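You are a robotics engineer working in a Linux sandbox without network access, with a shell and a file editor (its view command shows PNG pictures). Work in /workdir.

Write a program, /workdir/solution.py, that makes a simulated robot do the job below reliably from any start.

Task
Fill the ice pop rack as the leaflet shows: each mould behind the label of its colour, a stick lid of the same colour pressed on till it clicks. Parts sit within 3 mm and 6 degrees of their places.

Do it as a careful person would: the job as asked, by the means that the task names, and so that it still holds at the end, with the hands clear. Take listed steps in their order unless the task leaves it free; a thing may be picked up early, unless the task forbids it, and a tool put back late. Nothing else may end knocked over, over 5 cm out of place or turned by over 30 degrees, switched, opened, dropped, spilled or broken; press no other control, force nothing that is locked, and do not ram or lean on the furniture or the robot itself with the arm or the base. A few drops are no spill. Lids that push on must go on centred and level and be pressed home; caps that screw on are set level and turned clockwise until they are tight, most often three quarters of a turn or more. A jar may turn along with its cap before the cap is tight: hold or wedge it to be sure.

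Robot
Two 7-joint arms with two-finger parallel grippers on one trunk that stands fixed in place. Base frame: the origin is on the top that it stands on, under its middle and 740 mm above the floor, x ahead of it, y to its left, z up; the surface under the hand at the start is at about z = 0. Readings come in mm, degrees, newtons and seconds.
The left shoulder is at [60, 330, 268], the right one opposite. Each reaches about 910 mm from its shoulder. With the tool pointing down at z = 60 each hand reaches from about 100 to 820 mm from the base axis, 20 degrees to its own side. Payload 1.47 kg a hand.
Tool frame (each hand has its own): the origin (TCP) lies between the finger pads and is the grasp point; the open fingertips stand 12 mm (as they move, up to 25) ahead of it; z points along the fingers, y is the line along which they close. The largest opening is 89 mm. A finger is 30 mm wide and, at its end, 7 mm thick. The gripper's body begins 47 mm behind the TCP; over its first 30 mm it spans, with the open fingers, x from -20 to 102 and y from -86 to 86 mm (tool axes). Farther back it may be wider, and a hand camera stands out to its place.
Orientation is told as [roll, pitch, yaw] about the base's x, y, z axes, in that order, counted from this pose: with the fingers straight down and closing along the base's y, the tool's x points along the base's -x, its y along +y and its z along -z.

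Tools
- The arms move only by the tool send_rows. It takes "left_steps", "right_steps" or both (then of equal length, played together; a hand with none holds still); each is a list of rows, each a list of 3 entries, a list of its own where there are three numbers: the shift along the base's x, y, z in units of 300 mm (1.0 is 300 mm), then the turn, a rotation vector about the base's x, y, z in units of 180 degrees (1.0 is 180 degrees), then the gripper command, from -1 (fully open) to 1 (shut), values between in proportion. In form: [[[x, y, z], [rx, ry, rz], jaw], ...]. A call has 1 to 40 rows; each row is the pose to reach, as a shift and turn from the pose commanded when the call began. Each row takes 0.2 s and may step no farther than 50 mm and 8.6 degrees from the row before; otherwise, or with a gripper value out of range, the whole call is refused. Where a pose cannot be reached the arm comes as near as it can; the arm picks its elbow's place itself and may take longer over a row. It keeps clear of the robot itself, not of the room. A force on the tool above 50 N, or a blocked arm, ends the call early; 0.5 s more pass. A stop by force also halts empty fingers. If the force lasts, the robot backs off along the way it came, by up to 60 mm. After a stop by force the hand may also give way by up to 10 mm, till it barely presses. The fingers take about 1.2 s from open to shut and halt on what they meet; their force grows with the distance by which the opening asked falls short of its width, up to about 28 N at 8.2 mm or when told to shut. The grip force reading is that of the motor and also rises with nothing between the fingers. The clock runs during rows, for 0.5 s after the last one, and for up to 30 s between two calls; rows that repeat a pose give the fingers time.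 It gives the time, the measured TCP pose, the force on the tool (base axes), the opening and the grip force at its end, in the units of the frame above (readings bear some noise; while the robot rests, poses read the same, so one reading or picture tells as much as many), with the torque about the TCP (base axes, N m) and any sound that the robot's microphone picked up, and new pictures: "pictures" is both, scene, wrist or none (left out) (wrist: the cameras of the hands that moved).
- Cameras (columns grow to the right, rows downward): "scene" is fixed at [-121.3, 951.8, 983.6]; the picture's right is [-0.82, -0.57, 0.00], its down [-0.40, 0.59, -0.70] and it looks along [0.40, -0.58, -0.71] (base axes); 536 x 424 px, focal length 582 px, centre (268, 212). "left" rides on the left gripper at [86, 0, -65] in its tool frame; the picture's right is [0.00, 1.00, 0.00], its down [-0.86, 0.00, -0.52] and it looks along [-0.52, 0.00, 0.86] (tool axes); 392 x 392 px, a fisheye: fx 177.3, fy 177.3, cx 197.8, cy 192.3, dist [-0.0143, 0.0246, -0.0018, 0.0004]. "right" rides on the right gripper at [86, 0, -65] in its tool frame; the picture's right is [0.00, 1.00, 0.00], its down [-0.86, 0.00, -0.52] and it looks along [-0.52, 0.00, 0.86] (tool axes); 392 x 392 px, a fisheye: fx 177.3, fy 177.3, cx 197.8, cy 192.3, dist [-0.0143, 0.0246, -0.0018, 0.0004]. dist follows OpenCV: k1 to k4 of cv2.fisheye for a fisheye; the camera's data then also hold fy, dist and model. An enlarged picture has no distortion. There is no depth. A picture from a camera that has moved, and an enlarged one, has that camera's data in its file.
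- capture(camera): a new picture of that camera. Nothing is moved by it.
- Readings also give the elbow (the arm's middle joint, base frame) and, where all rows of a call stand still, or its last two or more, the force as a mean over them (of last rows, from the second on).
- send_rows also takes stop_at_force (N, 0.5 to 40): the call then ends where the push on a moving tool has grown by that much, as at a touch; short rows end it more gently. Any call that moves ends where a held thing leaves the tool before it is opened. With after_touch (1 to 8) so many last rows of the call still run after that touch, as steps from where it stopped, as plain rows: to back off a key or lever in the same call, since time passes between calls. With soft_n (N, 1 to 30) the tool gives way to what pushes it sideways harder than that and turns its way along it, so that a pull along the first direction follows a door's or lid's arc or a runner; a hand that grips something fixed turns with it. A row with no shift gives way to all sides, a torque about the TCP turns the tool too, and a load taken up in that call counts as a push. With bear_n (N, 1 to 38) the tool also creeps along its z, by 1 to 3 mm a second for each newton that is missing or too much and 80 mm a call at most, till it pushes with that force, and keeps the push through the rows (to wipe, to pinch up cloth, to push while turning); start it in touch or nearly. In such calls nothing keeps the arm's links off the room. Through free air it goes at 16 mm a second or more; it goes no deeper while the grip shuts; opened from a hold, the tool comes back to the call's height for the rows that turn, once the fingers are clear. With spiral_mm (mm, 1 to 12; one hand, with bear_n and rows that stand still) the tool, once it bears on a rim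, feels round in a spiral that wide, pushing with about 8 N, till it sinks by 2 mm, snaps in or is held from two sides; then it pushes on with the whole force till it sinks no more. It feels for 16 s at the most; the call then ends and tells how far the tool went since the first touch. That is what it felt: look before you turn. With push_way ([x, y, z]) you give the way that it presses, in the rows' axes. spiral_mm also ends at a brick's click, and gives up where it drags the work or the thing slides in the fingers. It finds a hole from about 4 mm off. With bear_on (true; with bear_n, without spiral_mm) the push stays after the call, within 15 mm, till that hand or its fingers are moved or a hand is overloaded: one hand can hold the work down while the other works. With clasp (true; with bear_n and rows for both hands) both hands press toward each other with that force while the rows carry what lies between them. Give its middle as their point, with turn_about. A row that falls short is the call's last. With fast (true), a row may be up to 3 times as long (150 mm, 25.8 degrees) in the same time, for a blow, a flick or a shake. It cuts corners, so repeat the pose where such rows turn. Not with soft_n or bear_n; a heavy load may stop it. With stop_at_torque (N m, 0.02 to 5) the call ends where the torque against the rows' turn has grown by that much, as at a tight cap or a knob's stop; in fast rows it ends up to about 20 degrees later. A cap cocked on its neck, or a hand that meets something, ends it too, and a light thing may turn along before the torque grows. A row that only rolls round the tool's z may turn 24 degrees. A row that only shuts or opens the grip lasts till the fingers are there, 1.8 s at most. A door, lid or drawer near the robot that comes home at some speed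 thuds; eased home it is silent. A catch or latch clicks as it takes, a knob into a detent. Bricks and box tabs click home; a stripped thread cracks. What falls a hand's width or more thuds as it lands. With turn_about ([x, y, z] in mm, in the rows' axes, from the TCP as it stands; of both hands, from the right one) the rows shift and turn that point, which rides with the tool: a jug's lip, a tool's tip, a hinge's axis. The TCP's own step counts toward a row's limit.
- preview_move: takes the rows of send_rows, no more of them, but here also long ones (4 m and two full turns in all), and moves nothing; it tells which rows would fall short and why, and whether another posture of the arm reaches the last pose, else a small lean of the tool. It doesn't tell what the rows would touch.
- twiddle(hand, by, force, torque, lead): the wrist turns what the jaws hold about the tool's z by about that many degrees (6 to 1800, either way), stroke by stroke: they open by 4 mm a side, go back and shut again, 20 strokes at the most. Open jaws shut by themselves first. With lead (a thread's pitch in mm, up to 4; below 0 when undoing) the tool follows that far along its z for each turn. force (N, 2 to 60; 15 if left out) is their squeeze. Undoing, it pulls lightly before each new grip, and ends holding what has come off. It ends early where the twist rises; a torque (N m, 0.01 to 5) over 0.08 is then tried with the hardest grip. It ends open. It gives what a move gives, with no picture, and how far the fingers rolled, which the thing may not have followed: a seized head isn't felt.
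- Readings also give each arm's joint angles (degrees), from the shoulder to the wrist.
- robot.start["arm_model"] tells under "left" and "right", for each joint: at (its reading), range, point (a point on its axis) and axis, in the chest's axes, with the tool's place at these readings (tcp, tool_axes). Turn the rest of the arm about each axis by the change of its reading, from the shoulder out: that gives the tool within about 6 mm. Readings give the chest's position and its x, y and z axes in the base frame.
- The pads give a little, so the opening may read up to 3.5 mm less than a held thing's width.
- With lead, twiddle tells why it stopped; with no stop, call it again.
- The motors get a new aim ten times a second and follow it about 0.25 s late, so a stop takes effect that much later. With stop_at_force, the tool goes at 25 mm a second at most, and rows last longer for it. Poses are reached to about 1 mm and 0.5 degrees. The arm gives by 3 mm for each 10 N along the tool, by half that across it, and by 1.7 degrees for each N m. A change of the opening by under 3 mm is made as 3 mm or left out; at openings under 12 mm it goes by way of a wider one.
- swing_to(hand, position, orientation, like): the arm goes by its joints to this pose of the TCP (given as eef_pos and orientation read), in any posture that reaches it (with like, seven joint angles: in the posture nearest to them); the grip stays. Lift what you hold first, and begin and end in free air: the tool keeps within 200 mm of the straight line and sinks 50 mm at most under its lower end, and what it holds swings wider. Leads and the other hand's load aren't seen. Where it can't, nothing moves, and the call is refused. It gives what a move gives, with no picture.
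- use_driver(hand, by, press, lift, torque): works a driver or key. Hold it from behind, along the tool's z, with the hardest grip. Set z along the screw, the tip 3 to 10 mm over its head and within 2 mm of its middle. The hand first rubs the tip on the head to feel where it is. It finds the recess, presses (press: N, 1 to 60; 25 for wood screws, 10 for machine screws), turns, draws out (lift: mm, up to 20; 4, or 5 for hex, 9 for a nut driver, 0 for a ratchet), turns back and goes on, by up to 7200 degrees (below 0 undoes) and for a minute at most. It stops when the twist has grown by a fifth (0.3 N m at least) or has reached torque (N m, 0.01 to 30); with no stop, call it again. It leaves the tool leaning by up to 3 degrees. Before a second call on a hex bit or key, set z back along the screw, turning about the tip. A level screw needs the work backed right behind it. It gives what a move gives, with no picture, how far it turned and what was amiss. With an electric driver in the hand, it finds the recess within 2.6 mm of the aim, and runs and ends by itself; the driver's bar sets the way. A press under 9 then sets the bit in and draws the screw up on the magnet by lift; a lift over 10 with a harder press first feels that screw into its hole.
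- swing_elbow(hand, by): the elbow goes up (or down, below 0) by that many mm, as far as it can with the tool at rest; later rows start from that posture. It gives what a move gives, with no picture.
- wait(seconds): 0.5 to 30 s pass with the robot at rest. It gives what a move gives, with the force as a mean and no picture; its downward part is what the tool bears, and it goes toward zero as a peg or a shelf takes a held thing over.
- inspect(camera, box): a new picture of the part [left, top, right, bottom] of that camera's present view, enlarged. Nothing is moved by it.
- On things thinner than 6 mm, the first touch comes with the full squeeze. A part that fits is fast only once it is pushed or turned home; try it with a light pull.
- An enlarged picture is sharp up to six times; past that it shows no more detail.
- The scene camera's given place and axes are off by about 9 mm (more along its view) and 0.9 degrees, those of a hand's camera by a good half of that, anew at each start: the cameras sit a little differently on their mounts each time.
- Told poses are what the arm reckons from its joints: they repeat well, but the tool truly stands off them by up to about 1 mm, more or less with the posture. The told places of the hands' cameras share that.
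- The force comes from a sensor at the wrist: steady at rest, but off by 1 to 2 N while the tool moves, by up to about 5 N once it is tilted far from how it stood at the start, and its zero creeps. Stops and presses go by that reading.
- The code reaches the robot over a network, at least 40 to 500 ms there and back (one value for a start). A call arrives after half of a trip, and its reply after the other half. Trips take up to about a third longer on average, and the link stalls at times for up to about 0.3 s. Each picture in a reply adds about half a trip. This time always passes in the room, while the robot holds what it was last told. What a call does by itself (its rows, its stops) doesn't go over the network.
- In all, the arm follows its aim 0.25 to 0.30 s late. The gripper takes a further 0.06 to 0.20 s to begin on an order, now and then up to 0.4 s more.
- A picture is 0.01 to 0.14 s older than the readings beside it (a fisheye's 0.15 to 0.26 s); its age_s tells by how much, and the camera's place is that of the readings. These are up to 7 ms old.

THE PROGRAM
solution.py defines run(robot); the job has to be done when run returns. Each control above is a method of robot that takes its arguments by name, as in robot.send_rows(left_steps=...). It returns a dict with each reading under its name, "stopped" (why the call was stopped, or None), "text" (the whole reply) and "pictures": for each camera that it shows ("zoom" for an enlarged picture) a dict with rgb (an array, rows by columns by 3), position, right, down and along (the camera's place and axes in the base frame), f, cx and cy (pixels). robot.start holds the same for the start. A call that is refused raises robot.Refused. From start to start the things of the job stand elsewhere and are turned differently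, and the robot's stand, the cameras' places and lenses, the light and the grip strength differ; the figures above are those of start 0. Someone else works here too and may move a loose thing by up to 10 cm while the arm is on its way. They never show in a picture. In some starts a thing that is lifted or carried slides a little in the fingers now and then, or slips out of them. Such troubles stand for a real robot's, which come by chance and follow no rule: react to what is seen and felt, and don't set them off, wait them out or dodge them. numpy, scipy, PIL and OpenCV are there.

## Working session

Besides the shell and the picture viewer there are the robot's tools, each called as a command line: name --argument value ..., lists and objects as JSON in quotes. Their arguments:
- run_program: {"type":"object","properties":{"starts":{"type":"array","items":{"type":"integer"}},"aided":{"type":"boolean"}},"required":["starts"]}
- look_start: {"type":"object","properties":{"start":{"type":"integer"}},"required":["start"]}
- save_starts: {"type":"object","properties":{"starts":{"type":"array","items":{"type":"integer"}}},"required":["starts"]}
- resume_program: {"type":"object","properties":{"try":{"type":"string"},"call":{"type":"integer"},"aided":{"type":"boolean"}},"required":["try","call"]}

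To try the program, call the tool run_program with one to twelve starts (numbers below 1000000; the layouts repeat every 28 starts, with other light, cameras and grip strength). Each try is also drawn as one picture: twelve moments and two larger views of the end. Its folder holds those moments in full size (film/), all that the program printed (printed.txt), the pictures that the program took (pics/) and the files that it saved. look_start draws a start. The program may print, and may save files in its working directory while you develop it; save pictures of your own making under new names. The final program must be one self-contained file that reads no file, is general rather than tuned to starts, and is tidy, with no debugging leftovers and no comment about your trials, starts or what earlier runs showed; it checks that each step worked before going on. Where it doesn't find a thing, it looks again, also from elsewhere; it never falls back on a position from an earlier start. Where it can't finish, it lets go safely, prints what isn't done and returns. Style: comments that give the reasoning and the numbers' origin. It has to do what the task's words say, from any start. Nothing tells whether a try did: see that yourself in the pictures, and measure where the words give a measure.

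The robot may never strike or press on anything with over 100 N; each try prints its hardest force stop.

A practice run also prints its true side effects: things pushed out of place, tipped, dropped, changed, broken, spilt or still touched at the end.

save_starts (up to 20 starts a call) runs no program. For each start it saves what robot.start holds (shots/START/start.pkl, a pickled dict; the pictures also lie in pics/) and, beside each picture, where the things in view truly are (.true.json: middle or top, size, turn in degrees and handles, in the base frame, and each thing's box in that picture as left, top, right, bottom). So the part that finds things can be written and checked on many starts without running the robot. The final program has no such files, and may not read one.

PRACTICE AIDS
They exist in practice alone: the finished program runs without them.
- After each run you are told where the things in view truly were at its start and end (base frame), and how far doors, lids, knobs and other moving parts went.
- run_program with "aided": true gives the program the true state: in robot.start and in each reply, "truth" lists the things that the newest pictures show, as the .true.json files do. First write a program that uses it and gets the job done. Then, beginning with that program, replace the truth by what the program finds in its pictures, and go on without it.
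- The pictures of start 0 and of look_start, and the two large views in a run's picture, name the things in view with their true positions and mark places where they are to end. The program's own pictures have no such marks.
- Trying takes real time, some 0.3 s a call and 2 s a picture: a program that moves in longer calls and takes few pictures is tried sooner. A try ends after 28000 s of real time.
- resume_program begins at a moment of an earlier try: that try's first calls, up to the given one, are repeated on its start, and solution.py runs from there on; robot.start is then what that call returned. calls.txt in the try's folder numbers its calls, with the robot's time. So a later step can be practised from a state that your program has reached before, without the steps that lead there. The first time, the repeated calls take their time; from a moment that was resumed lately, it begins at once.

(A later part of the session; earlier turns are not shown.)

```bash
cd /workdir; cat $(ls -d runs/* | tail -1)/printed.txt | tr -d "'"
```

```text
right [329.8, -330.5, 280.4] [0.0, -0.3, -90.0] [16.7, -43.2, -12.2, 143.6, -8.7, 79.1, -80.6] [-92.8, -387.0, 516.9]
left [329.8, 280.6, 250.1] [-0.3, 0.2, 120.0] [1.9, -41.5, 6.8, 148.2, 4.7, 72.8, -54.3] [-94.9, 328.9, 522.1]
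(143, 263) -60 [23B:69, 23B:51, 23B:34, 23B:28]
(143, 263) -30 [23J24:5, OK, OK, OK]
(143, 263) 0 [3B:44, OK, OK, OK]
(143, 263) 30 [23B:44, 2B:24, 2B:17, 2B:13]
(143, 263) 60 [123B:6, 23B:65, 34B:45, 34B:37]
(170, 384) -60 [23B:31, 23B:30, 23B:27, 23B:25]
(170, 384) -30 [OK, OK, OK, OK]
(170, 384) 0 [OK, OK, OK, OK]
(170, 384) 30 [OK, OK, OK, OK]
(170, 384) 60 [34B:29, 34B:27, 34B:24, 34B:18]
(150, 330) -60 [123B:29, 123B:6, 23B:69, 23B:53]
(150, 330) -30 [23B:66, 23B:30, 23B:28, 23B:27]
(150, 330) 0 [23B:66, 3B:30, OK, OK]
(150, 330) 30 [34B:68, 34B:37, 34B:28, 34B:27]
(150, 330) 60 [234B:29, 234B:10, 34B:79, 34B:60]
right [330.1, -329.6, 220.0] [-0.1, -0.1, -90.1] [16.2, -42.1, -13.8, 152.7, -9.9, 69.0, -80.4] [-89.2, -386.1, 519.9]
(176, -391) 0 [2B:42, 12B:11, 2B:53, 23B:59, 2B:34, OK, OK, OK]
(176, -391) -90 [34J24:24, OK, OK, OK]
(176, -391) -180 [345B:25, 345B:28, 345B:30, 345J24:34, 345B:22, 345B:20, 345B:17, 345J24:54]
(109, -211) 0 [2B:53, OK, OK, OK, 123B:55, 123B:70, 123B:84, 123B:97]
(109, -211) -90 [234B:13, 3J24:8, OK, OK]
(109, -211) -180 [345B:19, 345B:44, 345B:49, 345B:54, 345B:13, 45B:12, OK, OK]
(192, -321) 0 [2J24:23, OK, OK, OK, 123B:5, 123B:21, 123B:31, 123B:35]
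(192, -321) -90 [3J24:23, OK, OK, OK]
(192, -321) -180 [345B:15, 345B:17, 345B:25, 345B:29, 345B:12, OK, OK, OK]
(194, -271) 0 [2J24:5, OK, OK, OK, 2J24:28, 2J24:30, 2B:54, 23B:57]
(194, -271) -90 [3J24:5, OK, OK, OK]
(194, -271) -180 [4J24:5, 4J24:28, 45B:44, 4B:54, OK, OK, OK, OK]
(199, -384) 0 [OK, OK, OK, OK, OK, OK, OK, OK]
(199, -384) -90 [OK, OK, OK, OK]
(199, -384) -180 [345B:20, 345B:22, 345B:25, 345B:28, 345B:18, 345B:15, 4J27:4, 3J24:48]
(207, -302) 0 [OK, OK, OK, OK, 2J24:8, OK, OK, OK]
(207, -302) -90 [OK, OK, OK, OK]
(207, -302) -180 [OK, 4J24:8, OK, OK, OK, OK, OK, OK]
```

```bash
cd /workdir; mkdir -p src; cat > src/10_motion.py <<'E'
# ---------------------------------------------------------------- the hands

DOWN = np.diag([-1.0, 1.0, -1.0])       # tool axes at orientation [0, 0, 0]
UP = np.array([0.0, 0.0, 1.0])
OPEN = 89.0                             # largest opening


def turn(yaw, pitch=0.0):
    """Rotation by pitch about y, then by yaw about z (degrees)."""
    return Rotation.from_euler("yz", [pitch, yaw], degrees=True).as_matrix()


def pose(point, yaw, lean=0.0):
    """A hand pose: x, y, z, yaw, lean. The fingers always close along a level
    line; lean tips the tool about that line, and above 0 it lifts the camera."""
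    return np.array([*point, yaw, lean], float)


def axes_of(p):
    return turn(p[3], p[4]) @ DOWN


def shifted(p, by):
    return pose(p[:3] + by, p[3], p[4])


def raised(p, z):
    return pose([p[0], p[1], z], p[3], p[4])


def wrap(angle, period=360.0):
    return (angle + period / 2) % period - period / 2


def fingertip(gap):
    """How far the fingertips stand ahead of the TCP. The fingers swing on
    55 mm links, which gives the stated 12 mm when open and 25 mm at most."""
    return np.sqrt(55.0 ** 2 - (gap / 2 - 9.0) ** 2) - 30.0


class Hand:
    """One arm with its gripper and camera."""

    def __init__(self, robot, name):
        self.robot, self.name = robot, name
        self.side = 1 if name == "left" else -1
        self.shoulder = np.array(robot.start["arm_model"][name]["point"][0][:2])
        self.mount = np.zeros(6)        # correction to the camera's stated mount
        self.asked_gap = OPEN
        self.aim = np.zeros(5)
        self.read(robot.start)
        # The yaw is counted on through full turns so that the wrist is never
        # sent across its stop: the last joint is at 0 with the camera pointing
        # away from the shoulder, and turns with the yaw (mirrored on the right).
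        self.aim[3] = self.easy_yaw(self.tcp) + self.side * robot.start[name + "_joint angles"][6]
        self.aim = self.measured()

    def read(self, reply):
        self.tcp = np.array(reply[self.name + "_eef_pos"], float)
        self.angles = reply[self.name + "_orientation"]
        self.axes = Rotation.from_euler("xyz", self.angles, degrees=True).as_matrix() @ DOWN
        self.force = np.array(reply.get(self.name + "_mean force") or reply[self.name + "_wrist_force"], float)
        self.gap = reply[self.name + "_finger_gap"]
        self.elbow = np.array(reply[self.name + "_elbow"], float)
        self.heard = reply.get("heard") or ""

    def measured(self):
        return pose(self.tcp, self.aim[3] + wrap(self.angles[2] - self.aim[3]), self.angles[1])

    def easy_yaw(self, point):
        """The yaw at which the wrist is in the middle of its range at this point."""
        dx, dy = point[:2] - self.shoulder
        return np.degrees(np.arctan2(dy, dx)) + 180.0 * self.side

    def _row(self, p):
        spin = Rotation.from_matrix(axes_of(p) @ axes_of(self.aim).T).as_rotvec()
        jaw = 1.0 - 2.0 * self.asked_gap / OPEN
        return [((p[:3] - self.aim[:3]) / 300.0).tolist(), (spin / np.pi).tolist(), jaw]

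    def reaches(self, path):
        """Whether the arm could follow this path from where it stands."""
        rows, last = [], self.aim
        for p in path:
            parts = int(abs(p[3] - last[3]) // 80) + 1      # keeps the sense of a long turn
            rows += [self._row(last + (p - last) * (i + 1) / parts) for i in range(parts)]
            last = p
        try:
            return "fall short" not in self.robot.preview_move(**{self.name + "_steps": rows})["text"]
        except self.robot.Refused:
            return False

    def move(self, path, gap=None, step=36.0, guard=None, rest=0, look=False, pressing=False):
        """Goes through the poses of path at up to step mm a row. Returns why it
        was stopped, or None. With look, self.view is a picture from the end pose."""
        if gap is not None:
            self.asked_gap = gap
        points, last = [], self.aim
        for p in path:
            length = max(np.linalg.norm(p[:3] - last[:3]) / step, np.linalg.norm(p[3:] - last[3:]) / 8.0)
            ease = 0.0 if guard or pressing else 0.5        # gentle starts and stops for what is held
            t = np.linspace(0.0, 1.0, max(1, int(np.ceil(length * (1 + ease)))) + 1)[1:]
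            points += [last + (p - last) * s for s in t - ease * np.sin(2 * np.pi * t) / (2 * np.pi)]
            last = p
        # A picture is up to 0.26 s old and the arm 0.3 s late: stand still for it.
        points += [last] * max(rest, 1 if look else 0)
        while points:
            # A call takes 40 rows, and a rotation vector less than half a turn.
            count = next((i for i, p in enumerate(points[:40]) if abs(p[3] - self.aim[3]) > 160), 40)
            now, points = points[:count], points[count:]
            options = {self.name + "_steps": [self._row(p) for p in now]}
            if guard:
                options["stop_at_force"] = guard
            if look and not points:
                options["pictures"] = "wrist"
            reply = self.robot.send_rows(**options)
            self.aim = now[-1]
            self.read(reply)
            if reply["stopped"]:
                self.aim = self.measured()
                return reply["stopped"]
        if not pressing:
            # Rows count from the commanded pose; taking over the measured one in
            # free air keeps small errors from adding up.
            missed = np.linalg.norm(self.tcp - self.aim[:3])
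            self.aim = self.measured()
            if missed > 8.0:
                return "fell short"
        if look:
            self.view = self.picture(reply["pictures"].get(self.name))
        return None

    def grip(self, gap, pressing=False):
        return self.move([self.aim], gap=gap, pressing=pressing)

    def picture(self, shot=None):
        shot = shot or self.robot.capture(camera=self.name)["pictures"][self.name]
        return View(shot, self)
E
cat > src/00_head.py <<'E'
import cv2
import numpy as np
from scipy.optimize import least_squares
from scipy.spatial.transform import Rotation

E
cat > dev/hook.py <<'E'


# ===== dev hook =====
import pickle as _pk, traceback as _tb, sys as _sys
_real_run = run
class _Spy:
    def __init__(s, r): s.r = r; s.start = r.start; s.Refused = r.Refused; s.log = [('start', {}, r.start, [])]
    def __getattr__(s, n):
        f = getattr(s.r, n)
        def g(**k):
            out = f(**k)
            fr = _sys._getframe(1); st = []
            while fr and len(st) < 7: st.append(fr.f_code.co_name); fr = fr.f_back
            s.log.append((n, k, out, st + [globals().get('TAG', [''])[0]]))
            if n != 'preview_move' and (out.get('stopped') or out.get('heard')):
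                print('   #%d t=%s' % (len(s.log) - 1, out.get('clock')), st[1:3], str(out.get('stopped'))[:110], out.get('heard') or '')
            return out
        return g
def run(robot):
    spy = _Spy(robot)
    try: _real_run(spy)
    except Exception: _tb.print_exc(file=_sys.stdout)
    _pk.dump(spy.log, open('log.pkl', 'wb'))
E
cat > dev/skel.py <<'E'
TAG=['']
class View:
    def __init__(s,shot,hand): pass
def run(robot):
    L,R=Hand(robot,'left'),Hand(robot,'right')
    def T(name,near=None):
        ts=[t for t in robot.log[-1][2].get('truth',[]) if name in t['name']]
        if near is None: return ts
        return min(ts,key=lambda t:np.linalg.norm(np.array(t['centre'][:2])-near[:2])) if ts else None
    def go(h,path,tag,**k):
        TAG[0]=tag;return h.move(path,**k)
    c=np.array(T('rack')[0]['centre'])
    M=T('mould');D=T('lid')
    for h in(R,L):
        p=pose([330,330*h.side,300],90*h.side)
        go(h,[pose([min(h.aim[0],400),h.aim[1],max(h.aim[2],310)],h.aim[3]),pose([330,h.aim[1] if h.aim[1]*h.side>100 else 100*h.side,310],h.aim[3]),p],'ready',look=True)
    for h in(R,L):
        s=h.side
        go(h,[pose([300,120*s,300],90*s)],'find',look=True)
        for dx,dy,z,yaw in[(0,60*s,170,90),(-50,0,170,165),(-70,0,150,10),(0,30*s,230,50)]:
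            go(h,[pose([c[0]+dx,c[1]+dy,z],yaw*s)],'cal',look=True)
        for x,y,yaw in([(280,330,170),(330,330,90)] if s>0 else [(300,-230,170),(310,-280,90)]):
            go(h,[pose([x,y,250],yaw*s)],'survey',look=True)
        if s<0: go(h,[pose([310,-380,280],-90)],'park')
    slots=[(c[0]+dx,c[1]+dy,col) for dx in(39,-39) for dy,col in((78,'white'),(0,'purple'),(-78,'orange'))]
    ok=[]
    def inhand(h,name,tag):
        t=T(name,h.tcp)
        if t: print('   ',tag,np.round((np.array(t['centre'])-h.tcp)@h.axes,0),'tilt',t['tilt'],'yaw',round(wrap(t['yaw']-h.aim[3])),'gap',h.gap)
        return t
    def after_drop(h,name):
        robot.wait(seconds=2)
        go(h,[raised(h.aim,230)],'drop',look=True,gap=60)
        print('    DROPPED',[(t['name'],t['centre'],t['tilt']) for t in T('ice pop mould')+T('lid') if t['tilt']>4 or t['name'].startswith(name)])
        go(h,[pose([310,h.aim[1],230],150*h.side)],'drop',look=True)
    for kind,h,pool in(('mould',L,M),('lid',R,D)):
      for x,y,col in (slots if kind=='mould' else [slots[i] for i in(2,1,0,5,4,3)]):
        if kind=='lid' and (x,y) not in ok: continue
        ms=[t for t in pool if t['name'].startswith(col)]
        m=max(ms,key=lambda t:np.linalg.norm(t['centre'][:2]-h.shoulder));pool.remove(m)
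        print(kind,col,m['centre'])
        name=m['name']
        for k in range(4):
            p=np.array(m['centre'])
            if kind=='mould':
                opts=[(90,0),(135,0)]+[(h.easy_yaw(p)+d,l) for l in(0,-10,-20,-30) for d in(0,-30,30)];gz=68;gap=60
            else:
                yy=wrap(m['yaw']+90,180)-90
                opts=[(yy,0),(yy,10),(yy,-10),(yy,20),(yy,30),(yy-180,20)];gz=80;gap=32
            for yaw,lean in opts:
                g=pose([p[0],p[1],gz],yaw,lean);z=axes_of(g)[:,2];g=shifted(g,-5*z+UP*abs(lean)*(.15 if kind=='lid' else 0))
                path=[shifted(g,-85*z)]
                if h.reaches(path+[g,shifted(g,UP*100)]): break
            else: print('unreachable');break
            if lean or k: print('    grasp',round(yaw),lean)
            go(h,path,'hover_'+kind,gap=gap,look=True)
            m2=T(name,p)
            if np.linalg.norm(np.array(m2['centre'])-p)>3: print('    MOVED at hover',p,m2['centre'],m2['yaw']);m=m2;continue
            go(h,[shifted(g,-40*z)],'down')
            st=go(h,[g],'grasp_'+kind,guard=6,step=5,look=True)
            if st: h.picture()
            m2=T(name,p)
            if st or np.linalg.norm(np.array(m2['centre'])-p)>3: print('    MOVED at grasp',p,m2['centre'],st);m=m2;go(h,path,'back');continue
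            break
        h.grip(0)
        H=170 if kind=='mould' else 210
        st=go(h,[shifted(h.aim,UP*100)],'lift_'+kind,look=True,step=25)
        if not st:
            inhand(h,name,'lift')
            over=pose([x,y,H],90*h.side,lean)
            st=go(h,[raised(h.aim,max(H,h.aim[2])),over,raised(over,H-(5 if kind=='mould' else 35))],'over_'+kind,look=True)
        if st: after_drop(h,col);continue
        t=inhand(h,name,'over')
        if t['tilt']>3:
            u=(np.array(t['centre'])-h.tcp)@h.axes;print('    tilted')
        off=np.array(t['centre'])-h.tcp
        goal=np.array([x,y,43 if kind=='mould' else 74])-off
        st=go(h,[pose(goal+[0,0,62 if kind=='mould' else 50],90*h.side,lean)],'entry_'+kind,look=True,step=20)
        if st: after_drop(h,col);continue
        inhand(h,name,'entry')
        st=go(h,[pose(goal+[0,0,10],90*h.side,lean)],'in',guard=4,step=5)
        if not st: st=go(h,[pose(goal+[0,0,-5],90*h.side,lean)],'seat',guard=3,step=1.5)
        print('    touch',np.round(h.tcp-goal,1),h.force)
        if kind=='lid' and h.tcp[2]-goal[2]<6:
            for i in range(12):
                go(h,[shifted(h.aim,np.r_[h.force[:2]*.2,-2])],'press',step=1,pressing=True,rest=2)
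                print('      ',np.round(h.aim[:3]-goal,1),np.round(h.tcp-goal,1),h.force,h.heard)
                if 'snap' in h.heard or h.force[2]>38: break
            go(h,[shifted(h.aim,UP*(h.tcp[2]-h.aim[2]))],'relax',step=3,pressing=True)
        h.grip(gap)
        go(h,[shifted(h.aim,UP*70)],'done_'+kind,look=True)
        t=T(name,np.array([x,y]));print('    end',np.round(np.array(t['centre'])-[x,y,0]),t['tilt'],t['yaw'] if kind=='lid' else '')
        if abs(t['centre'][2]-43)<3: ok.append((x,y))
      go(h,[raised(h.aim,230),pose([c[0],c[1]+60*h.side,230],90*h.side)],'check',look=True)
      go(h,[pose([310,380*h.side,280],90*h.side)],'park')
E
cat src/00_head.py src/10_motion.py dev/skel.py dev/hook.py > solution.py
```

```text
(no output)
```

run_program --starts '[8,17,12,29,33,42]' --aided true

```text
start 8: the program ran to its end; ended at 482 s after 222 calls; force stops 0; side effects: none; picture: runs/008_start8/film.png
truly, at the start (base frame, mm): white ice pop mould middle [439.0, 178.0, 34.0], turned -51.0 degrees; white ice pop mould middle [143.0, 263.0, 34.0], turned 72.0 degrees; purple ice pop mould middle [246.0, 166.0, 34.0], turned -94.0 degrees; purple ice pop mould middle [434.0, 88.0, 34.0], turned -75.0 degrees; orange ice pop mould middle [320.0, 201.0, 34.0], turned -74.0 degrees; orange ice pop mould middle [267.0, 284.0, 34.0], turned -68.0 degrees; white stick lid middle [176.0, -391.0, 51.0], turned -105.0 degrees; white stick lid middle [283.0, -286.0, 51.0], turned -105.0 degrees; purple stick lid middle [249.0, -411.0, 51.0], turned -105.0 degrees; purple stick lid middle [193.0, -328.0, 51.0], turned -105.0 degrees; orange stick lid middle [211.0, -266.0, 51.0], turned -105.0 degrees; orange stick lid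 middle [266.0, -348.0, 51.0], turned -105.0 degrees; stick drainer middle [230.0, -338.0, 27.0], turned -105.0 degrees; leaflet middle [684.0, 12.0, 133.0], turned -88.0 degrees; ice pop rack middle [310.0, -50.0, 25.0], turned -90.0 degrees
truly, at the end (base frame, mm): white ice pop mould middle [349.0, 28.0, 43.0], turned -51.0 degrees; white ice pop mould middle [271.0, 27.0, 43.0], turned 20.0 degrees; purple ice pop mould middle [270.0, -50.0, 43.0], turned -95.0 degrees; purple ice pop mould middle [348.0, -50.0, 43.0], turned -75.0 degrees; orange ice pop mould middle [348.0, -128.0, 43.0], turned -75.0 degrees; orange ice pop mould middle [270.0, -128.0, 43.0], turned -68.0 degrees; white stick lid middle [176.0, -391.0, 51.0], turned -105.0 degrees; white stick lid middle [349.0, 28.0, 74.0], turned -90.0 degrees; purple stick lid middle [348.0, -50.0, 74.0], turned -90.0 degrees; purple stick lid middle [270.0, -50.0, 74.0], turned -90.0 degrees; orange stick lid middle [270.0, -128.0, 74.0], turned -90.0 degrees; orange stick lid middle [348.0, -128.0, 74.0], turned -90.0 degrees; stick drainer middle [229.0, -338.0, 27.0], turned -106.0 degrees; ice pop rack middle [310.0, -50.0, 25.0], turned -90.0 degrees
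 -3.66 29.3 ] snap
    end [ 0.  0. 74.] 0 -90.0
lid orange [211.0, -266.0, 51.0]
    lift [-0. -0. 35.] tilt 0 yaw 0 gap 6.8
    over [ 0. -0. 35.] tilt 0 yaw 0 gap 6.8
    entry [ 1. -0. 35.] tilt 0 yaw 0 gap 6.8
   #166 t=384.9 ['go', 'run'] stopped in row 8 (right hand): the force on the tool changed by as much as was asked; the commanded pose now l 
    touch [0.  0.9 1.1] [-0.2  0.3  0.8]
       [-0.   1.  -0.9] [0.4 1.4 1. ] [-1.22 -0.44  5.4 ] 
       [-0.3  0.9 -2.9] [0.5 1.4 0.9] [-2.11 -0.58 10.04] 
       [-0.7  0.8 -4.9] [0.6 1.4 0.9] [-3.35 -2.39 15.42] 
   #170 t=392.0 ['go', 'run'] None snap
       [-1.4  0.3 -6.9] [ 0.2  1.1 -0.2] [-2.5  -3.36 18.  ] snap
    end [-1.  0. 74.] 0 -90.0
lid purple [193.0, -328.0, 51.0]
    grasp -105 -10
    lift [ 5.  0. 36.] tilt 0 yaw 0 gap 6.8
    over [ 5. -0. 36.] tilt 0 yaw 0 gap 6.8
    entry [ 5. -0. 36.] tilt 0 yaw 0 gap 6.8
   #185 t=419.4 ['go', 'run'] stopped in row 9 (right hand): the force on the tool changed by as much as was asked; the commanded pose now l 
    touch [0.  0.2 1. ] [-0.2  0.3  0.2]
       [-0.   0.3 -1. ] [0.3 1.  0.8] [-0.57 -1.33  5.72] 
       [-0.2 -0.  -3. ] [0.3 1.3 0.7] [-0.97 -2.47 10.99] 
       [-0.3 -0.5 -5. ] [0.4 1.3 0.7] [-1.15 -3.66 16.21] 
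       [-0.6 -1.2 -7. ] [0.4 1.3 0.6] [-1.36 -4.17 21.17] 
   #190 t=428.4 ['go', 'run'] None snap
       [-0.9 -2.1 -9. ] [ 0.5  1.  -0.3] [-1.48 -5.04 24.29] snap
    end [-1.  0. 74.] 0 -90.0
lid white [176.0, -391.0, 51.0]
unreachable
    lift [114.  80. 188.] tilt 0 yaw 0 gap 0.0
    over [-35.  78.  94.] tilt 0 yaw 0 gap 0.0
    entry [-51. 157. 141.] tilt 0 yaw 0 gap 0.0
    touch [ 0.   0.1 -4.7] [-0.1  0.3  0.1]
       [-0.   0.2 -6.7] [ 0.1  0.3 -6.5] [0.04 0.27 0.13] 
       [-0.   0.2 -8.7] [ 0.   0.1 -8.7] [-0.02  0.21  0.17] 
       [ -0.    0.3 -10.7] [  0.3   0.1 -10.7] [-0.05  0.3   0.26] 
       [ -0.    0.3 -12.7] [ -0.5   0.5 -12.6] [0.09 0.25 0.23] 
       [ -0.    0.4 -14.7] [ -0.4   0.9 -14.7] [0.07 0.41 0.17] 
       [  0.    0.4 -16.7] [ -0.4   0.9 -16.9] [0.05 0.44 0.29] 
       [  0.    0.5 -18.7] [ -0.3   0.6 -18.8] [0.09 0.39 0.16] 
       [  0.    0.6 -20.7] [ -0.2   0.9 -20.7] [-0.02  0.43  0.22] 
       [  0.    0.7 -22.7] [ -0.1   0.8 -22.8] [-0.04  0.34  0.23] 
       [  0.    0.8 -24.7] [ -0.1   0.7 -24.8] [-0.06  0.37  0.23] 
       [  0.    0.8 -26.7] [ -0.3   0.6 -26.7] [-0.05  0.45  0.13] 
       [  0.    0.9 -28.7] [  0.    1.  -28.6] [-0.05  0.4   0.23] 
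    end [78.  0. 74.] 0 -90.0

start 17: the program ran to its end; ended at 446 s after 210 calls; force stops 0; side effects: none; picture: runs/008_start17/film.png
truly, at the start (base frame, mm): white ice pop mould middle [350.0, 373.0, 34.0], turned 110.0 degrees; white ice pop mould middle [171.0, 413.0, 34.0], turned -84.0 degrees; purple ice pop mould middle [251.0, 269.0, 34.0], turned -59.0 degrees; purple ice pop mould middle [348.0, 282.0, 34.0], turned -102.0 degrees; orange ice pop mould middle [153.0, 263.0, 34.0], turned -100.0 degrees; orange ice pop mould middle [264.0, 491.0, 34.0], turned -92.0 degrees; white stick lid middle [109.0, -211.0, 51.0], turned -98.0 degrees; white stick lid middle [201.0, -93.0, 51.0], turned -98.0 degrees; purple stick lid middle [183.0, -221.0, 51.0], turned -98.0 degrees; purple stick lid middle [118.0, -147.0, 51.0], turned -98.0 degrees; orange stick lid middle [127.0, -82.0, 51.0], turned -98.0 degrees; orange stick lid middle [192.0, -157.0, 51.0], turned -98.0 degrees; leaflet middle [537.0, 122.0, 133.0], turned -103.0 degrees; ice pop rack middle [260.0, 100.0, 25.0], turned -90.0 degrees
truly, at the end (base frame, mm): white ice pop mould middle [299.0, 177.0, 43.0], turned 110.0 degrees; white ice pop mould middle [221.0, 178.0, 43.0], turned 147.0 degrees; purple ice pop mould middle [221.0, 100.0, 43.0], turned -58.0 degrees; purple ice pop mould middle [299.0, 99.0, 43.0], turned -103.0 degrees; orange ice pop mould middle [196.0, 344.0, 20.0], turned -42.0 degrees; orange ice pop mould middle [299.0, 22.0, 43.0], turned -92.0 degrees; white stick lid middle [108.0, -211.0, 51.0], turned -98.0 degrees; white stick lid middle [299.0, 177.0, 74.0], turned -90.0 degrees; purple stick lid middle [221.0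, 100.0, 74.0], turned -90.0 degrees; purple stick lid middle [299.0, 99.0, 74.0], turned -90.0 degrees; orange stick lid middle [299.0, 22.0, 74.0], turned -90.0 degrees; orange stick lid middle [192.0, -158.0, 51.0], turned -98.0 degrees; stick drainer middle [155.0, -152.0, 27.0], turned -98.0 degrees; ice pop rack middle [260.0, 100.0, 25.0], turned -90.0 degrees; leaflet middle [537.0, 122.0, 133.0], turned -103.0 degrees
asked; the commanded pose now l 
    touch [-0.3  0.3  0.6] [ 0.  -0.3  1.3]
       [-0.3  0.2 -1.4] [0.1 0.7 0.5] [-0.66 -1.57  4.89] 
       [-0.4 -0.1 -3.4] [0.2 0.5 0.5] [-0.64 -0.91  7.52] 
       [-0.6 -0.3 -5.4] [0.4 0.5 0.3] [-1.79 -2.58 11.32] 
       [-0.9 -0.8 -7.4] [0.3 0.5 0.3] [-1.39 -2.74 14.14] 
       [-1.2 -1.3 -9.4] [0.3 0.6 0.2] [-2.54 -4.46 18.  ] 
       [ -1.7  -2.2 -11.4] [0.3 0.5 0.2] [-2.1  -3.47 20.35] 
       [ -2.1  -2.9 -13.4] [0.1 0.5 0.1] [-1.63 -3.78 22.91] 
   #157 t=352.7 ['go', 'run'] None snap
       [ -2.4  -3.7 -15.4] [-0.1  0.  -1.2] [-2.12 -2.65 23.2 ] snap
    end [ 0. -1. 74.] 0 -90.0
lid purple [183.0, -221.0, 51.0]
    grasp -98 -10
    lift [ 4.  0. 35.] tilt 0 yaw 0 gap 6.7
    over [ 4.  0. 35.] tilt 0 yaw 0 gap 6.7
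    entry [ 4. -0. 35.] tilt 0 yaw 0 gap 6.7
   #172 t=382.5 ['go', 'run'] stopped in row 9 (right hand): the force on the tool changed by as much as was asked; the commanded pose now l 
    touch [0.  1.  0.9] [-0.1 -0.5  1.4]
       [-0.   0.9 -1.1] [0.  1.6 0.8] [-0.68 -1.2   5.38] 
       [-0.2  0.7 -3.1] [0.  1.4 0.7] [-0.26 -1.63  8.81] 
       [-0.2  0.3 -5.1] [0.2 1.6 0.6] [-1.01 -3.85 13.54] 
       [-0.4 -0.4 -7.1] [0.3 1.5 0.6] [-0.81 -3.33 16.73] 
       [-0.6 -1.1 -9.1] [0.5 1.6 0.5] [-1.32 -5.03 20.99] 
   #178 t=393.0 ['go', 'run'] None snap
       [ -0.8  -2.1 -11.1] [ 0.5  1.  -0.5] [-0.9  -4.39 22.91] snap
    end [ 0.  0. 74.] 0 -90.0
lid white [109.0, -211.0, 51.0]
unreachable
    lift [113.  78. 188.] tilt 0 yaw 0 gap 0.0
    over [-35.  78.  94.] tilt 0 yaw 0 gap 0.0
    entry [-54. 156. 141.] tilt 0 yaw 0 gap 0.0
    touch [ 0.2 -0.2 -5.1] [-0.4 -0.6  0.5]
       [ 0.1 -0.3 -7.1] [-0.2 -0.1 -7.3] [-0.29 -0.29  0.49] 
       [ 0.1 -0.4 -9.1] [-0.3 -0.1 -9.3] [-0.29 -0.6   0.59] 
       [  0.   -0.5 -11.1] [ -0.2  -0.1 -11.3] [-0.08 -0.54  0.62] 
       [ -0.   -0.6 -13.1] [ -1.1  -0.7 -13.5] [-0.08 -0.49  0.65] 
       [ -0.   -0.7 -15.1] [ -0.9  -0.5 -15.3] [-0.2  -0.44  0.55] 
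       [ -0.1  -0.8 -17.1] [ -1.   -0.5 -17.4] [-0.22 -0.41  0.59] 
       [ -0.1  -0.9 -19.1] [ -1.   -0.4 -19.6] [-0.24 -0.41  0.68] 
       [ -0.2  -1.  -21.1] [ -1.   -0.2 -20.4] [-0.32 -0.53  0.68] 
       [ -0.2  -1.1 -23.1] [ -1.2  -0.6 -22.6] [-0.21 -0.33  0.55] 
       [ -0.3  -1.1 -25.1] [ -1.1  -0.6 -24.9] [-0.25 -0.28  0.66] 
       [ -0.3  -1.2 -27.1] [ -0.3  -1.5 -27. ] [-0.29 -0.43  0.45] 
       [ -0.4  -1.3 -29.1] [ -0.4  -1.3 -29.1] [-0.05 -0.53  0.35] 
    end [78. -1. 74.] 0 -90.0

start 12: the program ran to its end; ended at 470 s after 215 calls; force stops 0; side effects: none; picture: runs/008_start12/film.png
truly, at the start (base frame, mm): white ice pop mould middle [383.0, 392.0, 34.0], turned -101.0 degrees; white ice pop mould middle [286.0, 476.0, 34.0], turned -110.0 degrees; purple ice pop mould middle [272.0, 296.0, 34.0], turned -101.0 degrees; purple ice pop mould middle [340.0, 304.0, 34.0], turned -77.0 degrees; orange ice pop mould middle [275.0, 373.0, 34.0], turned 104.0 degrees; orange ice pop mould middle [362.0, 507.0, 34.0], turned -118.0 degrees; white stick lid middle [368.0, -250.0, 51.0], turned -113.0 degrees; white stick lid middle [488.0, -160.0, 51.0], turned -113.0 degrees; purple stick lid middle [437.0, -279.0, 51.0], turned -113.0 degrees; purple stick lid middle [393.0, -190.0, 51.0], turned -113.0 degrees; orange stick lid middle [419.0, -130.0, 51.0], turned -113.0 degrees; orange stick lid middle [462.0, -220.0, 51.0], turned -113.0 degrees; stick drainer middle [428.0, -205.0, 27.0], turned -113.0 degrees; leaflet middle [535.0, 166.0, 133.0], turned -87.0 degrees; ice pop rack middle [310.0, 100.0, 25.0], turned -90.0 degrees
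truly, at the end (base frame, mm): white ice pop mould middle [349.0, 177.0, 43.0], turned -102.0 degrees; white ice pop mould middle [271.0, 177.0, 43.0], turned -111.0 degrees; purple ice pop mould middle [271.0, 99.0, 43.0], turned -101.0 degrees; purple ice pop mould middle [350.0, 99.0, 43.0], turned -76.0 degrees; orange ice pop mould middle [270.0, 22.0, 43.0], turned 105.0 degrees; orange ice pop mould middle [349.0, 22.0, 43.0], turned -118.0 degrees; white stick lid middle [349.0, 177.0, 74.0], turned -90.0 degrees; stick drainer middle [427.0, -205.0, 27.0], turned -113.0 degrees; leaflet middle [535.0, 166.0, 133.0], turned -87.0 degrees; ice pop rack middle [310.0, 100.0, 25.0], turned -90.0 degrees
 [ -1.6  -3.1 -17.4] [ 0.3  1.  -1.2] [-1.89 -3.34 23.92] snap
    end [ 0. -1. 74.] 0 -90.0
lid orange [419.0, -130.0, 51.0]
    lift [-1. -0. 34.] tilt 0 yaw 0 gap 6.7
    over [-1. -0. 34.] tilt 0 yaw 0 gap 6.7
    entry [-1. -0. 34.] tilt 0 yaw 0 gap 6.7
   #165 t=372.9 ['go', 'run'] stopped in row 8 (right hand): the force on the tool changed by as much as was asked; the commanded pose now l 
    touch [0.2 0.5 1.5] [-0.1  0.1  0.9]
       [ 0.2  0.5 -0.5] [0.7 1.2 1.3] [-0.58 -0.98  5.02] 
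       [ 0.1  0.3 -2.5] [0.7 1.5 1.2] [-0.76 -1.82  8.7 ] 
       [-0.1 -0.  -4.5] [0.8 1.3 1. ] [-1.76 -1.87 12.22] 
   #169 t=379.6 ['go', 'run'] None snap
       [-0.4 -0.4 -6.5] [0.5 0.9 0.2] [-2.75 -2.78 14.53] snap
    end [-1.  0. 74.] 0 -90.0
lid purple [393.0, -190.0, 51.0]
    lift [-0. -0. 35.] tilt 0 yaw 0 gap 6.7
    over [-0.  0. 42.] tilt 0 yaw 0 gap 6.7
    entry [ 0.  0. 41.] tilt 0 yaw 0 gap 6.7
   #182 t=404.8 ['go', 'run'] stopped in row 8 (right hand): the force on the tool changed by as much as was asked; the commanded pose now l 
    touch [0.6 0.5 0.4] [0.2 0.  0.9]
       [ 0.6  0.5 -1.6] [0.4 0.6 0.4] [ 0.36 -0.42  4.19] 
       [ 0.7  0.4 -3.6] [0.8 0.6 0.3] [-0.99 -1.15  7.91] 
       [ 0.5  0.2 -5.6] [1.  0.8 0.3] [-1.87 -2.96 12.12] 
       [ 0.1 -0.4 -7.6] [0.9 0.8 0.2] [-1.71 -3.26 15.2 ] 
       [-0.2 -1.1 -9.6] [0.8 1.  0.1] [-2.53 -4.98 19.21] 
       [ -0.7  -2.1 -11.6] [0.8 0.8 0.1] [-2.58 -3.76 21.59] 
   #189 t=416.4 ['go', 'run'] None snap
       [ -1.2  -2.8 -13.6] [ 0.5  0.5 -0.9] [-2.29 -4.13 23.76] snap
    end [ 0. -1. 74.] 0 -90.0
lid white [368.0, -250.0, 51.0]
    lift [-1. -0. 35.] tilt 0 yaw 0 gap 6.7
    over [-2. -0. 35.] tilt 0 yaw 0 gap 6.7
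    entry [-1.  0. 35.] tilt 0 yaw 0 gap 6.7
   #202 t=444.2 ['go', 'run'] stopped in row 8 (right hand): the force on the tool changed by as much as was asked; the commanded pose now l 
    touch [0.  0.4 1.3] [ 0.1 -0.5  0.8]
       [ 0.   0.3 -0.7] [0.  0.7 1.3] [ 0.31 -0.29  3.7 ] 
       [ 0.1  0.2 -2.7] [0.2 0.9 1.3] [-0.51 -0.79  6.91] 
       [-0.   0.1 -4.7] [0.2 1.  1.2] [-1.13 -2.35 10.49] 
       [-0.2 -0.4 -6.7] [0.1 1.  1.2] [-0.7  -2.74 13.34] 
       [-0.4 -0.9 -8.7] [0.  1.2 1.1] [-1.3  -4.47 16.89] 
       [ -0.6  -1.8 -10.7] [0.  1.1 1.1] [-1.23 -3.42 19.14] 
       [ -0.9  -2.5 -12.7] [0.1 1.  0.9] [-2.21 -3.98 22.19] 
   #210 t=457.6 ['go', 'run'] None snap
       [ -1.3  -3.3 -14.7] [-0.2  0.4 -0.2] [-1.32 -3.   21.7 ] snap
    end [ 0. -1. 74.] 0 -90.0

start 29: the program ran to its end; ended at 497 s after 224 calls; force stops 0; side effects: none; picture: runs/008_start29/film.png
truly, at the start (base frame, mm): white ice pop mould middle [441.0, 277.0, 34.0], turned 164.0 degrees; white ice pop mould middle [170.0, 291.0, 34.0], turned -44.0 degrees; purple ice pop mould middle [305.0, 191.0, 34.0], turned -111.0 degrees; purple ice pop mould middle [412.0, 164.0, 34.0], turned 91.0 degrees; orange ice pop mould middle [246.0, 289.0, 34.0], turned -75.0 degrees; orange ice pop mould middle [316.0, 285.0, 34.0], turned -95.0 degrees; white stick lid middle [291.0, -366.0, 51.0], turned -88.0 degrees; white stick lid middle [360.0, -233.0, 51.0], turned -88.0 degrees; purple stick lid middle [366.0, -363.0, 51.0], turned -88.0 degrees; purple stick lid middle [288.0, -301.0, 51.0], turned -88.0 degrees; orange stick lid middle [286.0, -236.0, 51.0], turned -88.0 degrees; orange stick lid middle [363.0, -298.0, 51.0], turned -88.0 degrees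; stick drainer middle [326.0, -300.0, 27.0], turned -88.0 degrees; leaflet middle [567.0, -10.0, 133.0], turned -94.0 degrees; ice pop rack middle [310.0, 0.0, 25.0], turned -90.0 degrees
truly, at the end (base frame, mm): white ice pop mould middle [349.0, 78.0, 43.0], turned 163.0 degrees; white ice pop mould middle [270.0, 78.0, 43.0], turned -116.0 degrees; purple ice pop mould middle [271.0, 0.0, 43.0], turned -108.0 degrees; purple ice pop mould middle [349.0, 0.0, 43.0], turned 91.0 degrees; orange ice pop mould middle [271.0, -78.0, 43.0], turned -75.0 degrees; orange ice pop mould middle [348.0, -78.0, 43.0], turned -96.0 degrees; white stick lid middle [270.0, 78.0, 74.0], turned -90.0 degrees; white stick lid middle [349.0, 78.0, 74.0], turned -90.0 degrees; purple stick lid middle [349.0, 0.0, 74.0], turned -90.0 degrees; purple stick lid middle [271.0, 0.0, 74.0], turned -90.0 degrees; orange stick lid middle [271.0, -78.0, 74.0], turned -90.0 degrees; orange stick lid middle [348.0, -78.0, 74.0], turned -90.0 degrees; stick drainer middle [326.0, -300.0, 27.0], turned -88.0 degrees
3.65] 
   #162 t=365.0 ['go', 'run'] None snap
       [ -2.5  -2.8 -17.6] [ 0.2  0.5 -1.6] [-1.96 -3.05 25.1 ] snap
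    end [ 0.  0. 74.] 0 -90.0
lid orange [286.0, -236.0, 51.0]
    lift [-0.  0. 34.] tilt 0 yaw 0 gap 6.7
    over [-0.  0. 35.] tilt 0 yaw 0 gap 6.7
    entry [-0. -0. 35.] tilt 0 yaw 0 gap 6.7
   #175 t=393.3 ['go', 'run'] stopped in row 9 (right hand): the force on the tool changed by as much as was asked; the commanded pose now l 
    touch [0.  0.5 0.4] [-0.2 -0.1  0.1]
       [-0.   0.5 -1.6] [0.1 0.3 0.4] [-0.93  0.27  4.22] 
       [-0.2  0.5 -3.6] [-0.1  0.6  0.3] [-0.33 -1.48  8.37] 
       [-0.3  0.2 -5.6] [0.8 0.7 0.3] [-2.59 -1.71 12.8 ] 
       [-0.8 -0.1 -7.6] [0.9 0.9 0.2] [-2.64 -2.79 16.75] 
       [-1.3 -0.7 -9.6] [0.8 0.9 0.1] [-2.46 -3.39 20.57] 
       [ -1.8  -1.3 -11.6] [ 0.6  0.9 -0. ] [-1.54 -3.41 22.17] 
   #182 t=406.5 ['go', 'run'] None snap
       [ -2.1  -2.  -13.6] [ 0.4  0.2 -1.3] [-2.33 -2.54 24.02] snap
    end [ 0.  0. 74.] 0 -90.0
lid purple [288.0, -301.0, 51.0]
    lift [-1.  0. 35.] tilt 0 yaw 0 gap 6.7
    over [-0.  0. 35.] tilt 0 yaw 0 gap 6.7
    entry [-0. -0. 35.] tilt 0 yaw 0 gap 6.7
   #195 t=435.2 ['go', 'run'] stopped in row 8 (right hand): the force on the tool changed by as much as was asked; the commanded pose now l 
    touch [0.5 0.7 0.9] [0.2 0.1 0.1]
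       [ 0.5  0.7 -1.1] [0.5 0.8 0.9] [ 0.82 -0.32  3.54] 
       [ 0.7  0.7 -3.1] [1.1 1.  0.9] [-0.8  -0.57  7.47] 
       [ 0.5  0.5 -5.1] [1.3 1.3 0.8] [-2.38 -2.65 12.19] 
       [ 0.1  0.  -7.1] [1.2 1.3 0.7] [-1.98 -2.92 15.61] 
   #200 t=444.6 ['go', 'run'] None snap
       [-0.3 -0.6 -9.1] [ 0.6  0.9 -0.3] [-1.32 -3.27 17.44] snap
    end [ 0.  0. 74.] 0 -90.0
lid white [291.0, -366.0, 51.0]
    lift [-1.  0. 35.] tilt 0 yaw 0 gap 6.7
    over [-1. -0. 37.] tilt 0 yaw 0 gap 6.7
    entry [-1.  0. 38.] tilt 0 yaw 0 gap 6.7
   #213 t=474.6 ['go', 'run'] stopped in row 8 (right hand): the force on the tool changed by as much as was asked; the commanded pose now l 
    touch [ 1.  -0.2  1.1] [-0.1  0.1  0.3]
       [ 1.  -0.2 -0.9] [0.7 0.  1. ] [-0.05 -0.26  3.62] 
       [ 1.  -0.2 -2.9] [0.9 0.2 1. ] [-1.13 -0.89  7.34] 
       [ 0.7 -0.4 -4.9] [0.9 0.5 1. ] [-1.95 -2.07 11.12] 
       [ 0.4 -0.8 -6.9] [0.8 0.8 1. ] [-1.66 -2.85 14.49] 
       [ 0.  -1.4 -8.9] [1.  1.1 0.9] [-2.87 -3.24 18.03] 
   #219 t=485.6 ['go', 'run'] None snap
       [ -0.6  -2.  -10.9] [ 0.6  0.7 -0.2] [-2.31 -3.52 19.52] snap
    end [-1.  0. 74.] 0 -90.0

start 33: the program ran to its end; ended at 433 s after 213 calls; force stops 0; side effects: none; picture: runs/008_start33/film.png
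truly, at the start (base frame, mm): white ice pop mould middle [395.0, 251.0, 34.0], turned -102.0 degrees; white ice pop mould middle [244.0, 308.0, 34.0], turned 143.0 degrees; purple ice pop mould middle [200.0, 147.0, 34.0], turned -97.0 degrees; purple ice pop mould middle [341.0, 116.0, 34.0], turned -68.0 degrees; orange ice pop mould middle [222.0, 220.0, 34.0], turned -106.0 degrees; orange ice pop mould middle [305.0, 213.0, 34.0], turned -71.0 degrees; white stick lid middle [262.0, -387.0, 51.0], turned -112.0 degrees; white stick lid middle [380.0, -295.0, 51.0], turned -112.0 degrees; purple stick lid middle [331.0, -415.0, 51.0], turned -112.0 degrees; purple stick lid middle [286.0, -327.0, 51.0], turned -112.0 degrees; orange stick lid middle [310.0, -267.0, 51.0], turned -112.0 degrees; orange stick lid middle [355.0, -355.0, 51.0], turned -112.0 degrees; stick drainer middle [321.0, -341.0, 27.0], turned -112.0 degrees; leaflet middle [549.0, -61.0, 133.0], turned -92.0 degrees; ice pop rack middle [260.0, -50.0, 25.0], turned -90.0 degrees
truly, at the end (base frame, mm): white ice pop mould middle [299.0, 28.0, 43.0], turned -101.0 degrees; white ice pop mould middle [220.0, 28.0, 43.0], turned 59.0 degrees; purple ice pop mould middle [221.0, -50.0, 43.0], turned -97.0 degrees; purple ice pop mould middle [299.0, -51.0, 43.0], turned -68.0 degrees; orange ice pop mould middle [221.0, -128.0, 43.0], turned -106.0 degrees; orange ice pop mould middle [299.0, -128.0, 43.0], turned -72.0 degrees; white stick lid middle [220.0, 28.0, 74.0], turned -90.0 degrees; white stick lid middle [299.0, 28.0, 74.0], turned -90.0 degrees; purple stick lid middle [299.0, -51.0, 74.0], turned -90.0 degrees; purple stick lid middle [221.0, -50.0, 74.0], turned -90.0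 degrees; orange stick lid middle [221.0, -128.0, 74.0], turned -90.0 degrees; orange stick lid middle [299.0, -128.0, 74.0], turned -90.0 degrees; stick drainer middle [321.0, -341.0, 27.0], turned -112.0 degrees; ice pop rack middle [260.0, -50.0, 25.0], turned -90.0 degrees; leaflet middle [549.0, -61.0, 133.0], turned -92.0 degrees
 -4.12 15.49] 
   #151 t=321.1 ['go', 'run'] None snap
       [-0.8 -2.  -9.6] [ 0.4  0.2 -0.8] [-3.43 -3.12 17.5 ] snap
    end [ 0.  0. 74.] 0 -90.0
lid orange [310.0, -267.0, 51.0]
    lift [ 0.  0. 34.] tilt 0 yaw 0 gap 6.6
    over [ 1.  0. 35.] tilt 0 yaw 0 gap 6.6
    entry [ 0.  0. 35.] tilt 0 yaw 0 gap 6.6
   #164 t=344.6 ['go', 'run'] stopped in row 9 (right hand): the force on the tool changed by as much as was asked; the commanded pose now l 
    touch [0.6 0.5 0.6] [ 0.2 -0.5  0.2]
       [ 0.6  0.4 -1.4] [0.3 0.9 0.5] [-0.43 -1.13  5.09] 
       [ 0.6  0.2 -3.4] [0.4 0.7 0.4] [-1.39 -0.79  8.93] 
       [ 0.3  0.  -5.4] [0.9 0.9 0.1] [-1.94 -2.12 13.25] 
       [-0.1 -0.4 -7.4] [1.  1.5 0. ] [-2.01 -3.41 17.52] 
   #169 t=352.6 ['go', 'run'] None snap
       [-0.5 -1.1 -9.4] [ 0.6  1.  -0.7] [-2.85 -2.2  17.91] snap
    end [ 0.  0. 74.] 0 -90.0
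lid purple [286.0, -327.0, 51.0]
    lift [-0.  0. 35.] tilt 0 yaw 0 gap 6.6
    over [-1.  1. 34.] tilt 0 yaw 0 gap 6.6
    entry [-1.  1. 35.] tilt 0 yaw 0 gap 6.6
   #182 t=376.1 ['go', 'run'] stopped in row 8 (right hand): the force on the tool changed by as much as was asked; the commanded pose now l 
    touch [0.3 0.  1.6] [ 0.1 -0.3  0.7]
       [ 0.3 -0.1 -0.4] [0.2 0.4 1.5] [ 0.5  -1.28  4.45] 
       [ 0.4 -0.3 -2.4] [0.8 0.5 1.5] [-1.23 -1.58  9.1 ] 
       [ 0.2 -0.6 -4.4] [0.8 0.7 1.3] [-1.18 -2.76 13.23] 
       [-0.1 -1.2 -6.4] [1.2 0.9 1.2] [-2.58 -2.95 17.42] 
       [-0.6 -1.8 -8.4] [1.2 1.  1.1] [-2.59 -4.23 21.54] 
   #188 t=385.7 ['go', 'run'] None snap
       [ -1.1  -2.6 -10.4] [0.6 0.8 0.1] [-2.99 -5.22 24.12] snap
    end [ 0.  0. 74.] 0 -90.0
lid white [262.0, -387.0, 51.0]
    lift [-0. -1. 35.] tilt 0 yaw 0 gap 6.6
    over [-0.  1. 35.] tilt 0 yaw -1 gap 6.6
    entry [-1.  2. 34.] tilt 0 yaw 0 gap 6.6
   #201 t=411.7 ['go', 'run'] stopped in row 9 (right hand): the force on the tool changed by as much as was asked; the commanded pose now l 
    touch [ 0.6 -0.1  0.5] [ 0.1 -0.4  0.1]
       [ 0.6 -0.2 -1.5] [0.4 0.4 0.4] [ 0.62 -0.7   4.05] 
       [ 0.7 -0.3 -3.5] [0.6 0.8 0.2] [-1.06 -1.44  8.5 ] 
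       [ 0.5 -0.6 -5.5] [0.8 1.1 0.2] [-1.91 -3.05 13.08] 
       [ 0.2 -1.2 -7.5] [0.8 1.3 0.1] [-1.83 -2.6  16.46] 
       [-0.2 -1.7 -9.5] [0.9 1.8 0.1] [-1.33 -3.32 20.39] 
       [ -0.5  -2.4 -11.5] [0.9 1.8 0.1] [-0.83 -1.82 21.51] 
   #208 t=423.0 ['go', 'run'] None snap
       [ -0.6  -2.8 -13.5] [ 0.8  1.6 -1. ] [-1.09 -2.54 23.86] snap
    end [-1.  0. 74.] 0 -90.0

start 42: the program ran to its end; ended at 499 s after 205 calls; force stops 0; side effects: none; picture: runs/008_start42/film.png
truly, at the start (base frame, mm): white ice pop mould middle [414.0, 338.0, 34.0], turned -70.0 degrees; white ice pop mould middle [165.0, 469.0, 34.0], turned -105.0 degrees; purple ice pop mould middle [220.0, 346.0, 34.0], turned -79.0 degrees; purple ice pop mould middle [302.0, 317.0, 34.0], turned -63.0 degrees; orange ice pop mould middle [353.0, 419.0, 34.0], turned 120.0 degrees; orange ice pop mould middle [421.0, 429.0, 34.0], turned -1.0 degrees; white stick lid middle [203.0, -201.0, 51.0], turned -101.0 degrees; white stick lid middle [301.0, -87.0, 51.0], turned -101.0 degrees; purple stick lid middle [277.0, -215.0, 51.0], turned -101.0 degrees; purple stick lid middle [215.0, -137.0, 51.0], turned -101.0 degrees; orange stick lid middle [227.0, -73.0, 51.0], turned -101.0 degrees; orange stick lid middle [289.0, -151.0, 51.0], turned -101.0 degrees; leaflet middle [553.0, 65.0, 133.0], turned -99.0 degrees; ice pop rack middle [260.0, 150.0, 25.0], turned -90.0 degrees; stick drainer middle [252.0, -144.0, 27.0], turned -101.0 degrees
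truly, at the end (base frame, mm): white ice pop mould middle [299.0, 227.0, 43.0], turned -70.0 degrees; white ice pop mould middle [221.0, 228.0, 43.0], turned -105.0 degrees; purple ice pop mould middle [221.0, 149.0, 43.0], turned -77.0 degrees; purple ice pop mould middle [299.0, 150.0, 43.0], turned -64.0 degrees; orange ice pop mould middle [220.0, 72.0, 43.0], turned 121.0 degrees; orange ice pop mould middle [298.0, 71.0, 43.0], turned -1.0 degrees; white stick lid middle [221.0, 228.0, 74.0], turned -90.0 degrees; white stick lid middle [299.0, 227.0, 74.0], turned -90.0 degrees; purple stick lid middle [221.0, 149.0, 74.0], turned -90.0 degrees; purple stick lid middle [299.0, 150.0, 74.0], turned -90.0 degrees; orange stick lid middle [298.0, 71.0, 74.0], turned -90.0 degrees; orange stick lid middle [220.0, 72.0, 74.0], turned -90.0 degrees; stick drainer middle [252.0, -144.0, 27.0], turned -101.0 degrees; ice pop rack middle [260.0, 150.0, 25.0], turned -90.0 degrees; leaflet middle [553.0, 65.0, 133.0], turned -99.0 degrees

       [ -0.7  -1.7 -13. ] [0.9 0.7 0.6] [-2.62 -4.13 19.74] 
   #144 t=362.0 ['go', 'run'] None snap
       [ -1.2  -2.5 -15. ] [ 0.5  0.1 -0.7] [-1.48 -2.38 20.48] snap
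    end [ 0. -1. 74.] 0 -90.0
lid orange [289.0, -151.0, 51.0]
    lift [-0.  0. 35.] tilt 0 yaw 0 gap 6.8
    over [ 0. -0. 35.] tilt 0 yaw 0 gap 6.8
    entry [-0. -0. 35.] tilt 0 yaw 0 gap 6.8
   #157 t=391.9 ['go', 'run'] stopped in row 8 (right hand): the force on the tool changed by as much as was asked; the commanded pose now l 
    touch [-0.2  0.2  0.6] [ 0.4 -0.2  0.1]
       [-0.1  0.2 -1.4] [0.6 0.3 0.4] [-0.54 -0.84  5.39] 
       [-0.2 -0.  -3.4] [0.7 0.5 0.3] [-0.95 -1.27  9.96] 
       [-0.4 -0.3 -5.4] [0.6 1.4 0.2] [-0.96 -2.87 14.97] 
       [-0.6 -0.8 -7.4] [0.8 1.7 0.1] [-2.06 -3.41 19.86] 
       [-1.  -1.5 -9.4] [0.8 1.8 0. ] [-2.19 -3.23 23.84] 
   #163 t=403.3 ['go', 'run'] None snap
       [ -1.5  -2.2 -11.4] [ 0.7  1.2 -0.8] [-3.18 -4.68 27.2 ] snap
    end [-1.  0. 74.] 0 -90.0
lid purple [277.0, -215.0, 51.0]
    lift [-0.  0. 35.] tilt 0 yaw 0 gap 6.8
    over [ 0. -0. 35.] tilt 0 yaw 0 gap 6.8
    entry [-0. -0. 35.] tilt 0 yaw 0 gap 6.8
   #176 t=433.8 ['go', 'run'] stopped in row 9 (right hand): the force on the tool changed by as much as was asked; the commanded pose now l 
    touch [0.4 0.5 1.3] [0.4 0.  0.1]
       [ 0.5  0.5 -0.7] [0.8 0.7 1.2] [-0.41  0.2   3.64] 
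       [ 0.4  0.5 -2.7] [0.8 1.  1.1] [-0.16 -0.54  7.32] 
       [ 0.4  0.4 -4.7] [0.7 1.5 0.9] [-1.3  -2.28 11.66] 
   #180 t=441.4 ['go', 'run'] None snap
       [ 0.1 -0.  -6.7] [0.3 1.1 0.1] [-1.97 -3.55 14.23] snap
    end [ 0. -1. 74.] 0 -90.0
lid white [203.0, -201.0, 51.0]
    lift [ 0. -0. 34.] tilt 0 yaw 0 gap 6.8
    over [ 0. -1. 34.] tilt 0 yaw 0 gap 6.8
    entry [ 0. -1. 35.] tilt 0 yaw 0 gap 6.8
   #193 t=472.7 ['go', 'run'] stopped in row 9 (right hand): the force on the tool changed by as much as was asked; the commanded pose now l 
    touch [ 0.1 -0.1  1.2] [0.2 0.5 0.5]
       [ 0.1  0.  -0.8] [0.1 0.4 1.1] [-0.12 -0.33  3.88] 
       [ 0.1 -0.1 -2.8] [0.1 0.5 1.1] [-0.51 -0.85  6.99] 
       [ 0.  -0.2 -4.8] [-0.1  0.8  1. ] [ 0.06 -1.88 10.19] 
       [ 0.  -0.6 -6.8] [-0.1  0.9  0.9] [-0.06 -2.32 13.05] 
       [ 0.  -1.1 -8.8] [-0.3  1.2  0.6] [-0.27 -3.93 16.46] 
       [ -0.   -1.9 -10.8] [-0.4  1.2  0.5] [-0.34 -3.13 17.46] 
   #200 t=486.0 ['go', 'run'] None snap
       [ -0.1  -2.5 -12.8] [-0.4  0.8 -0.4] [-0.63 -3.58 19.24] snap
    end [ 0.  0. 74.] 0 -90.0
```

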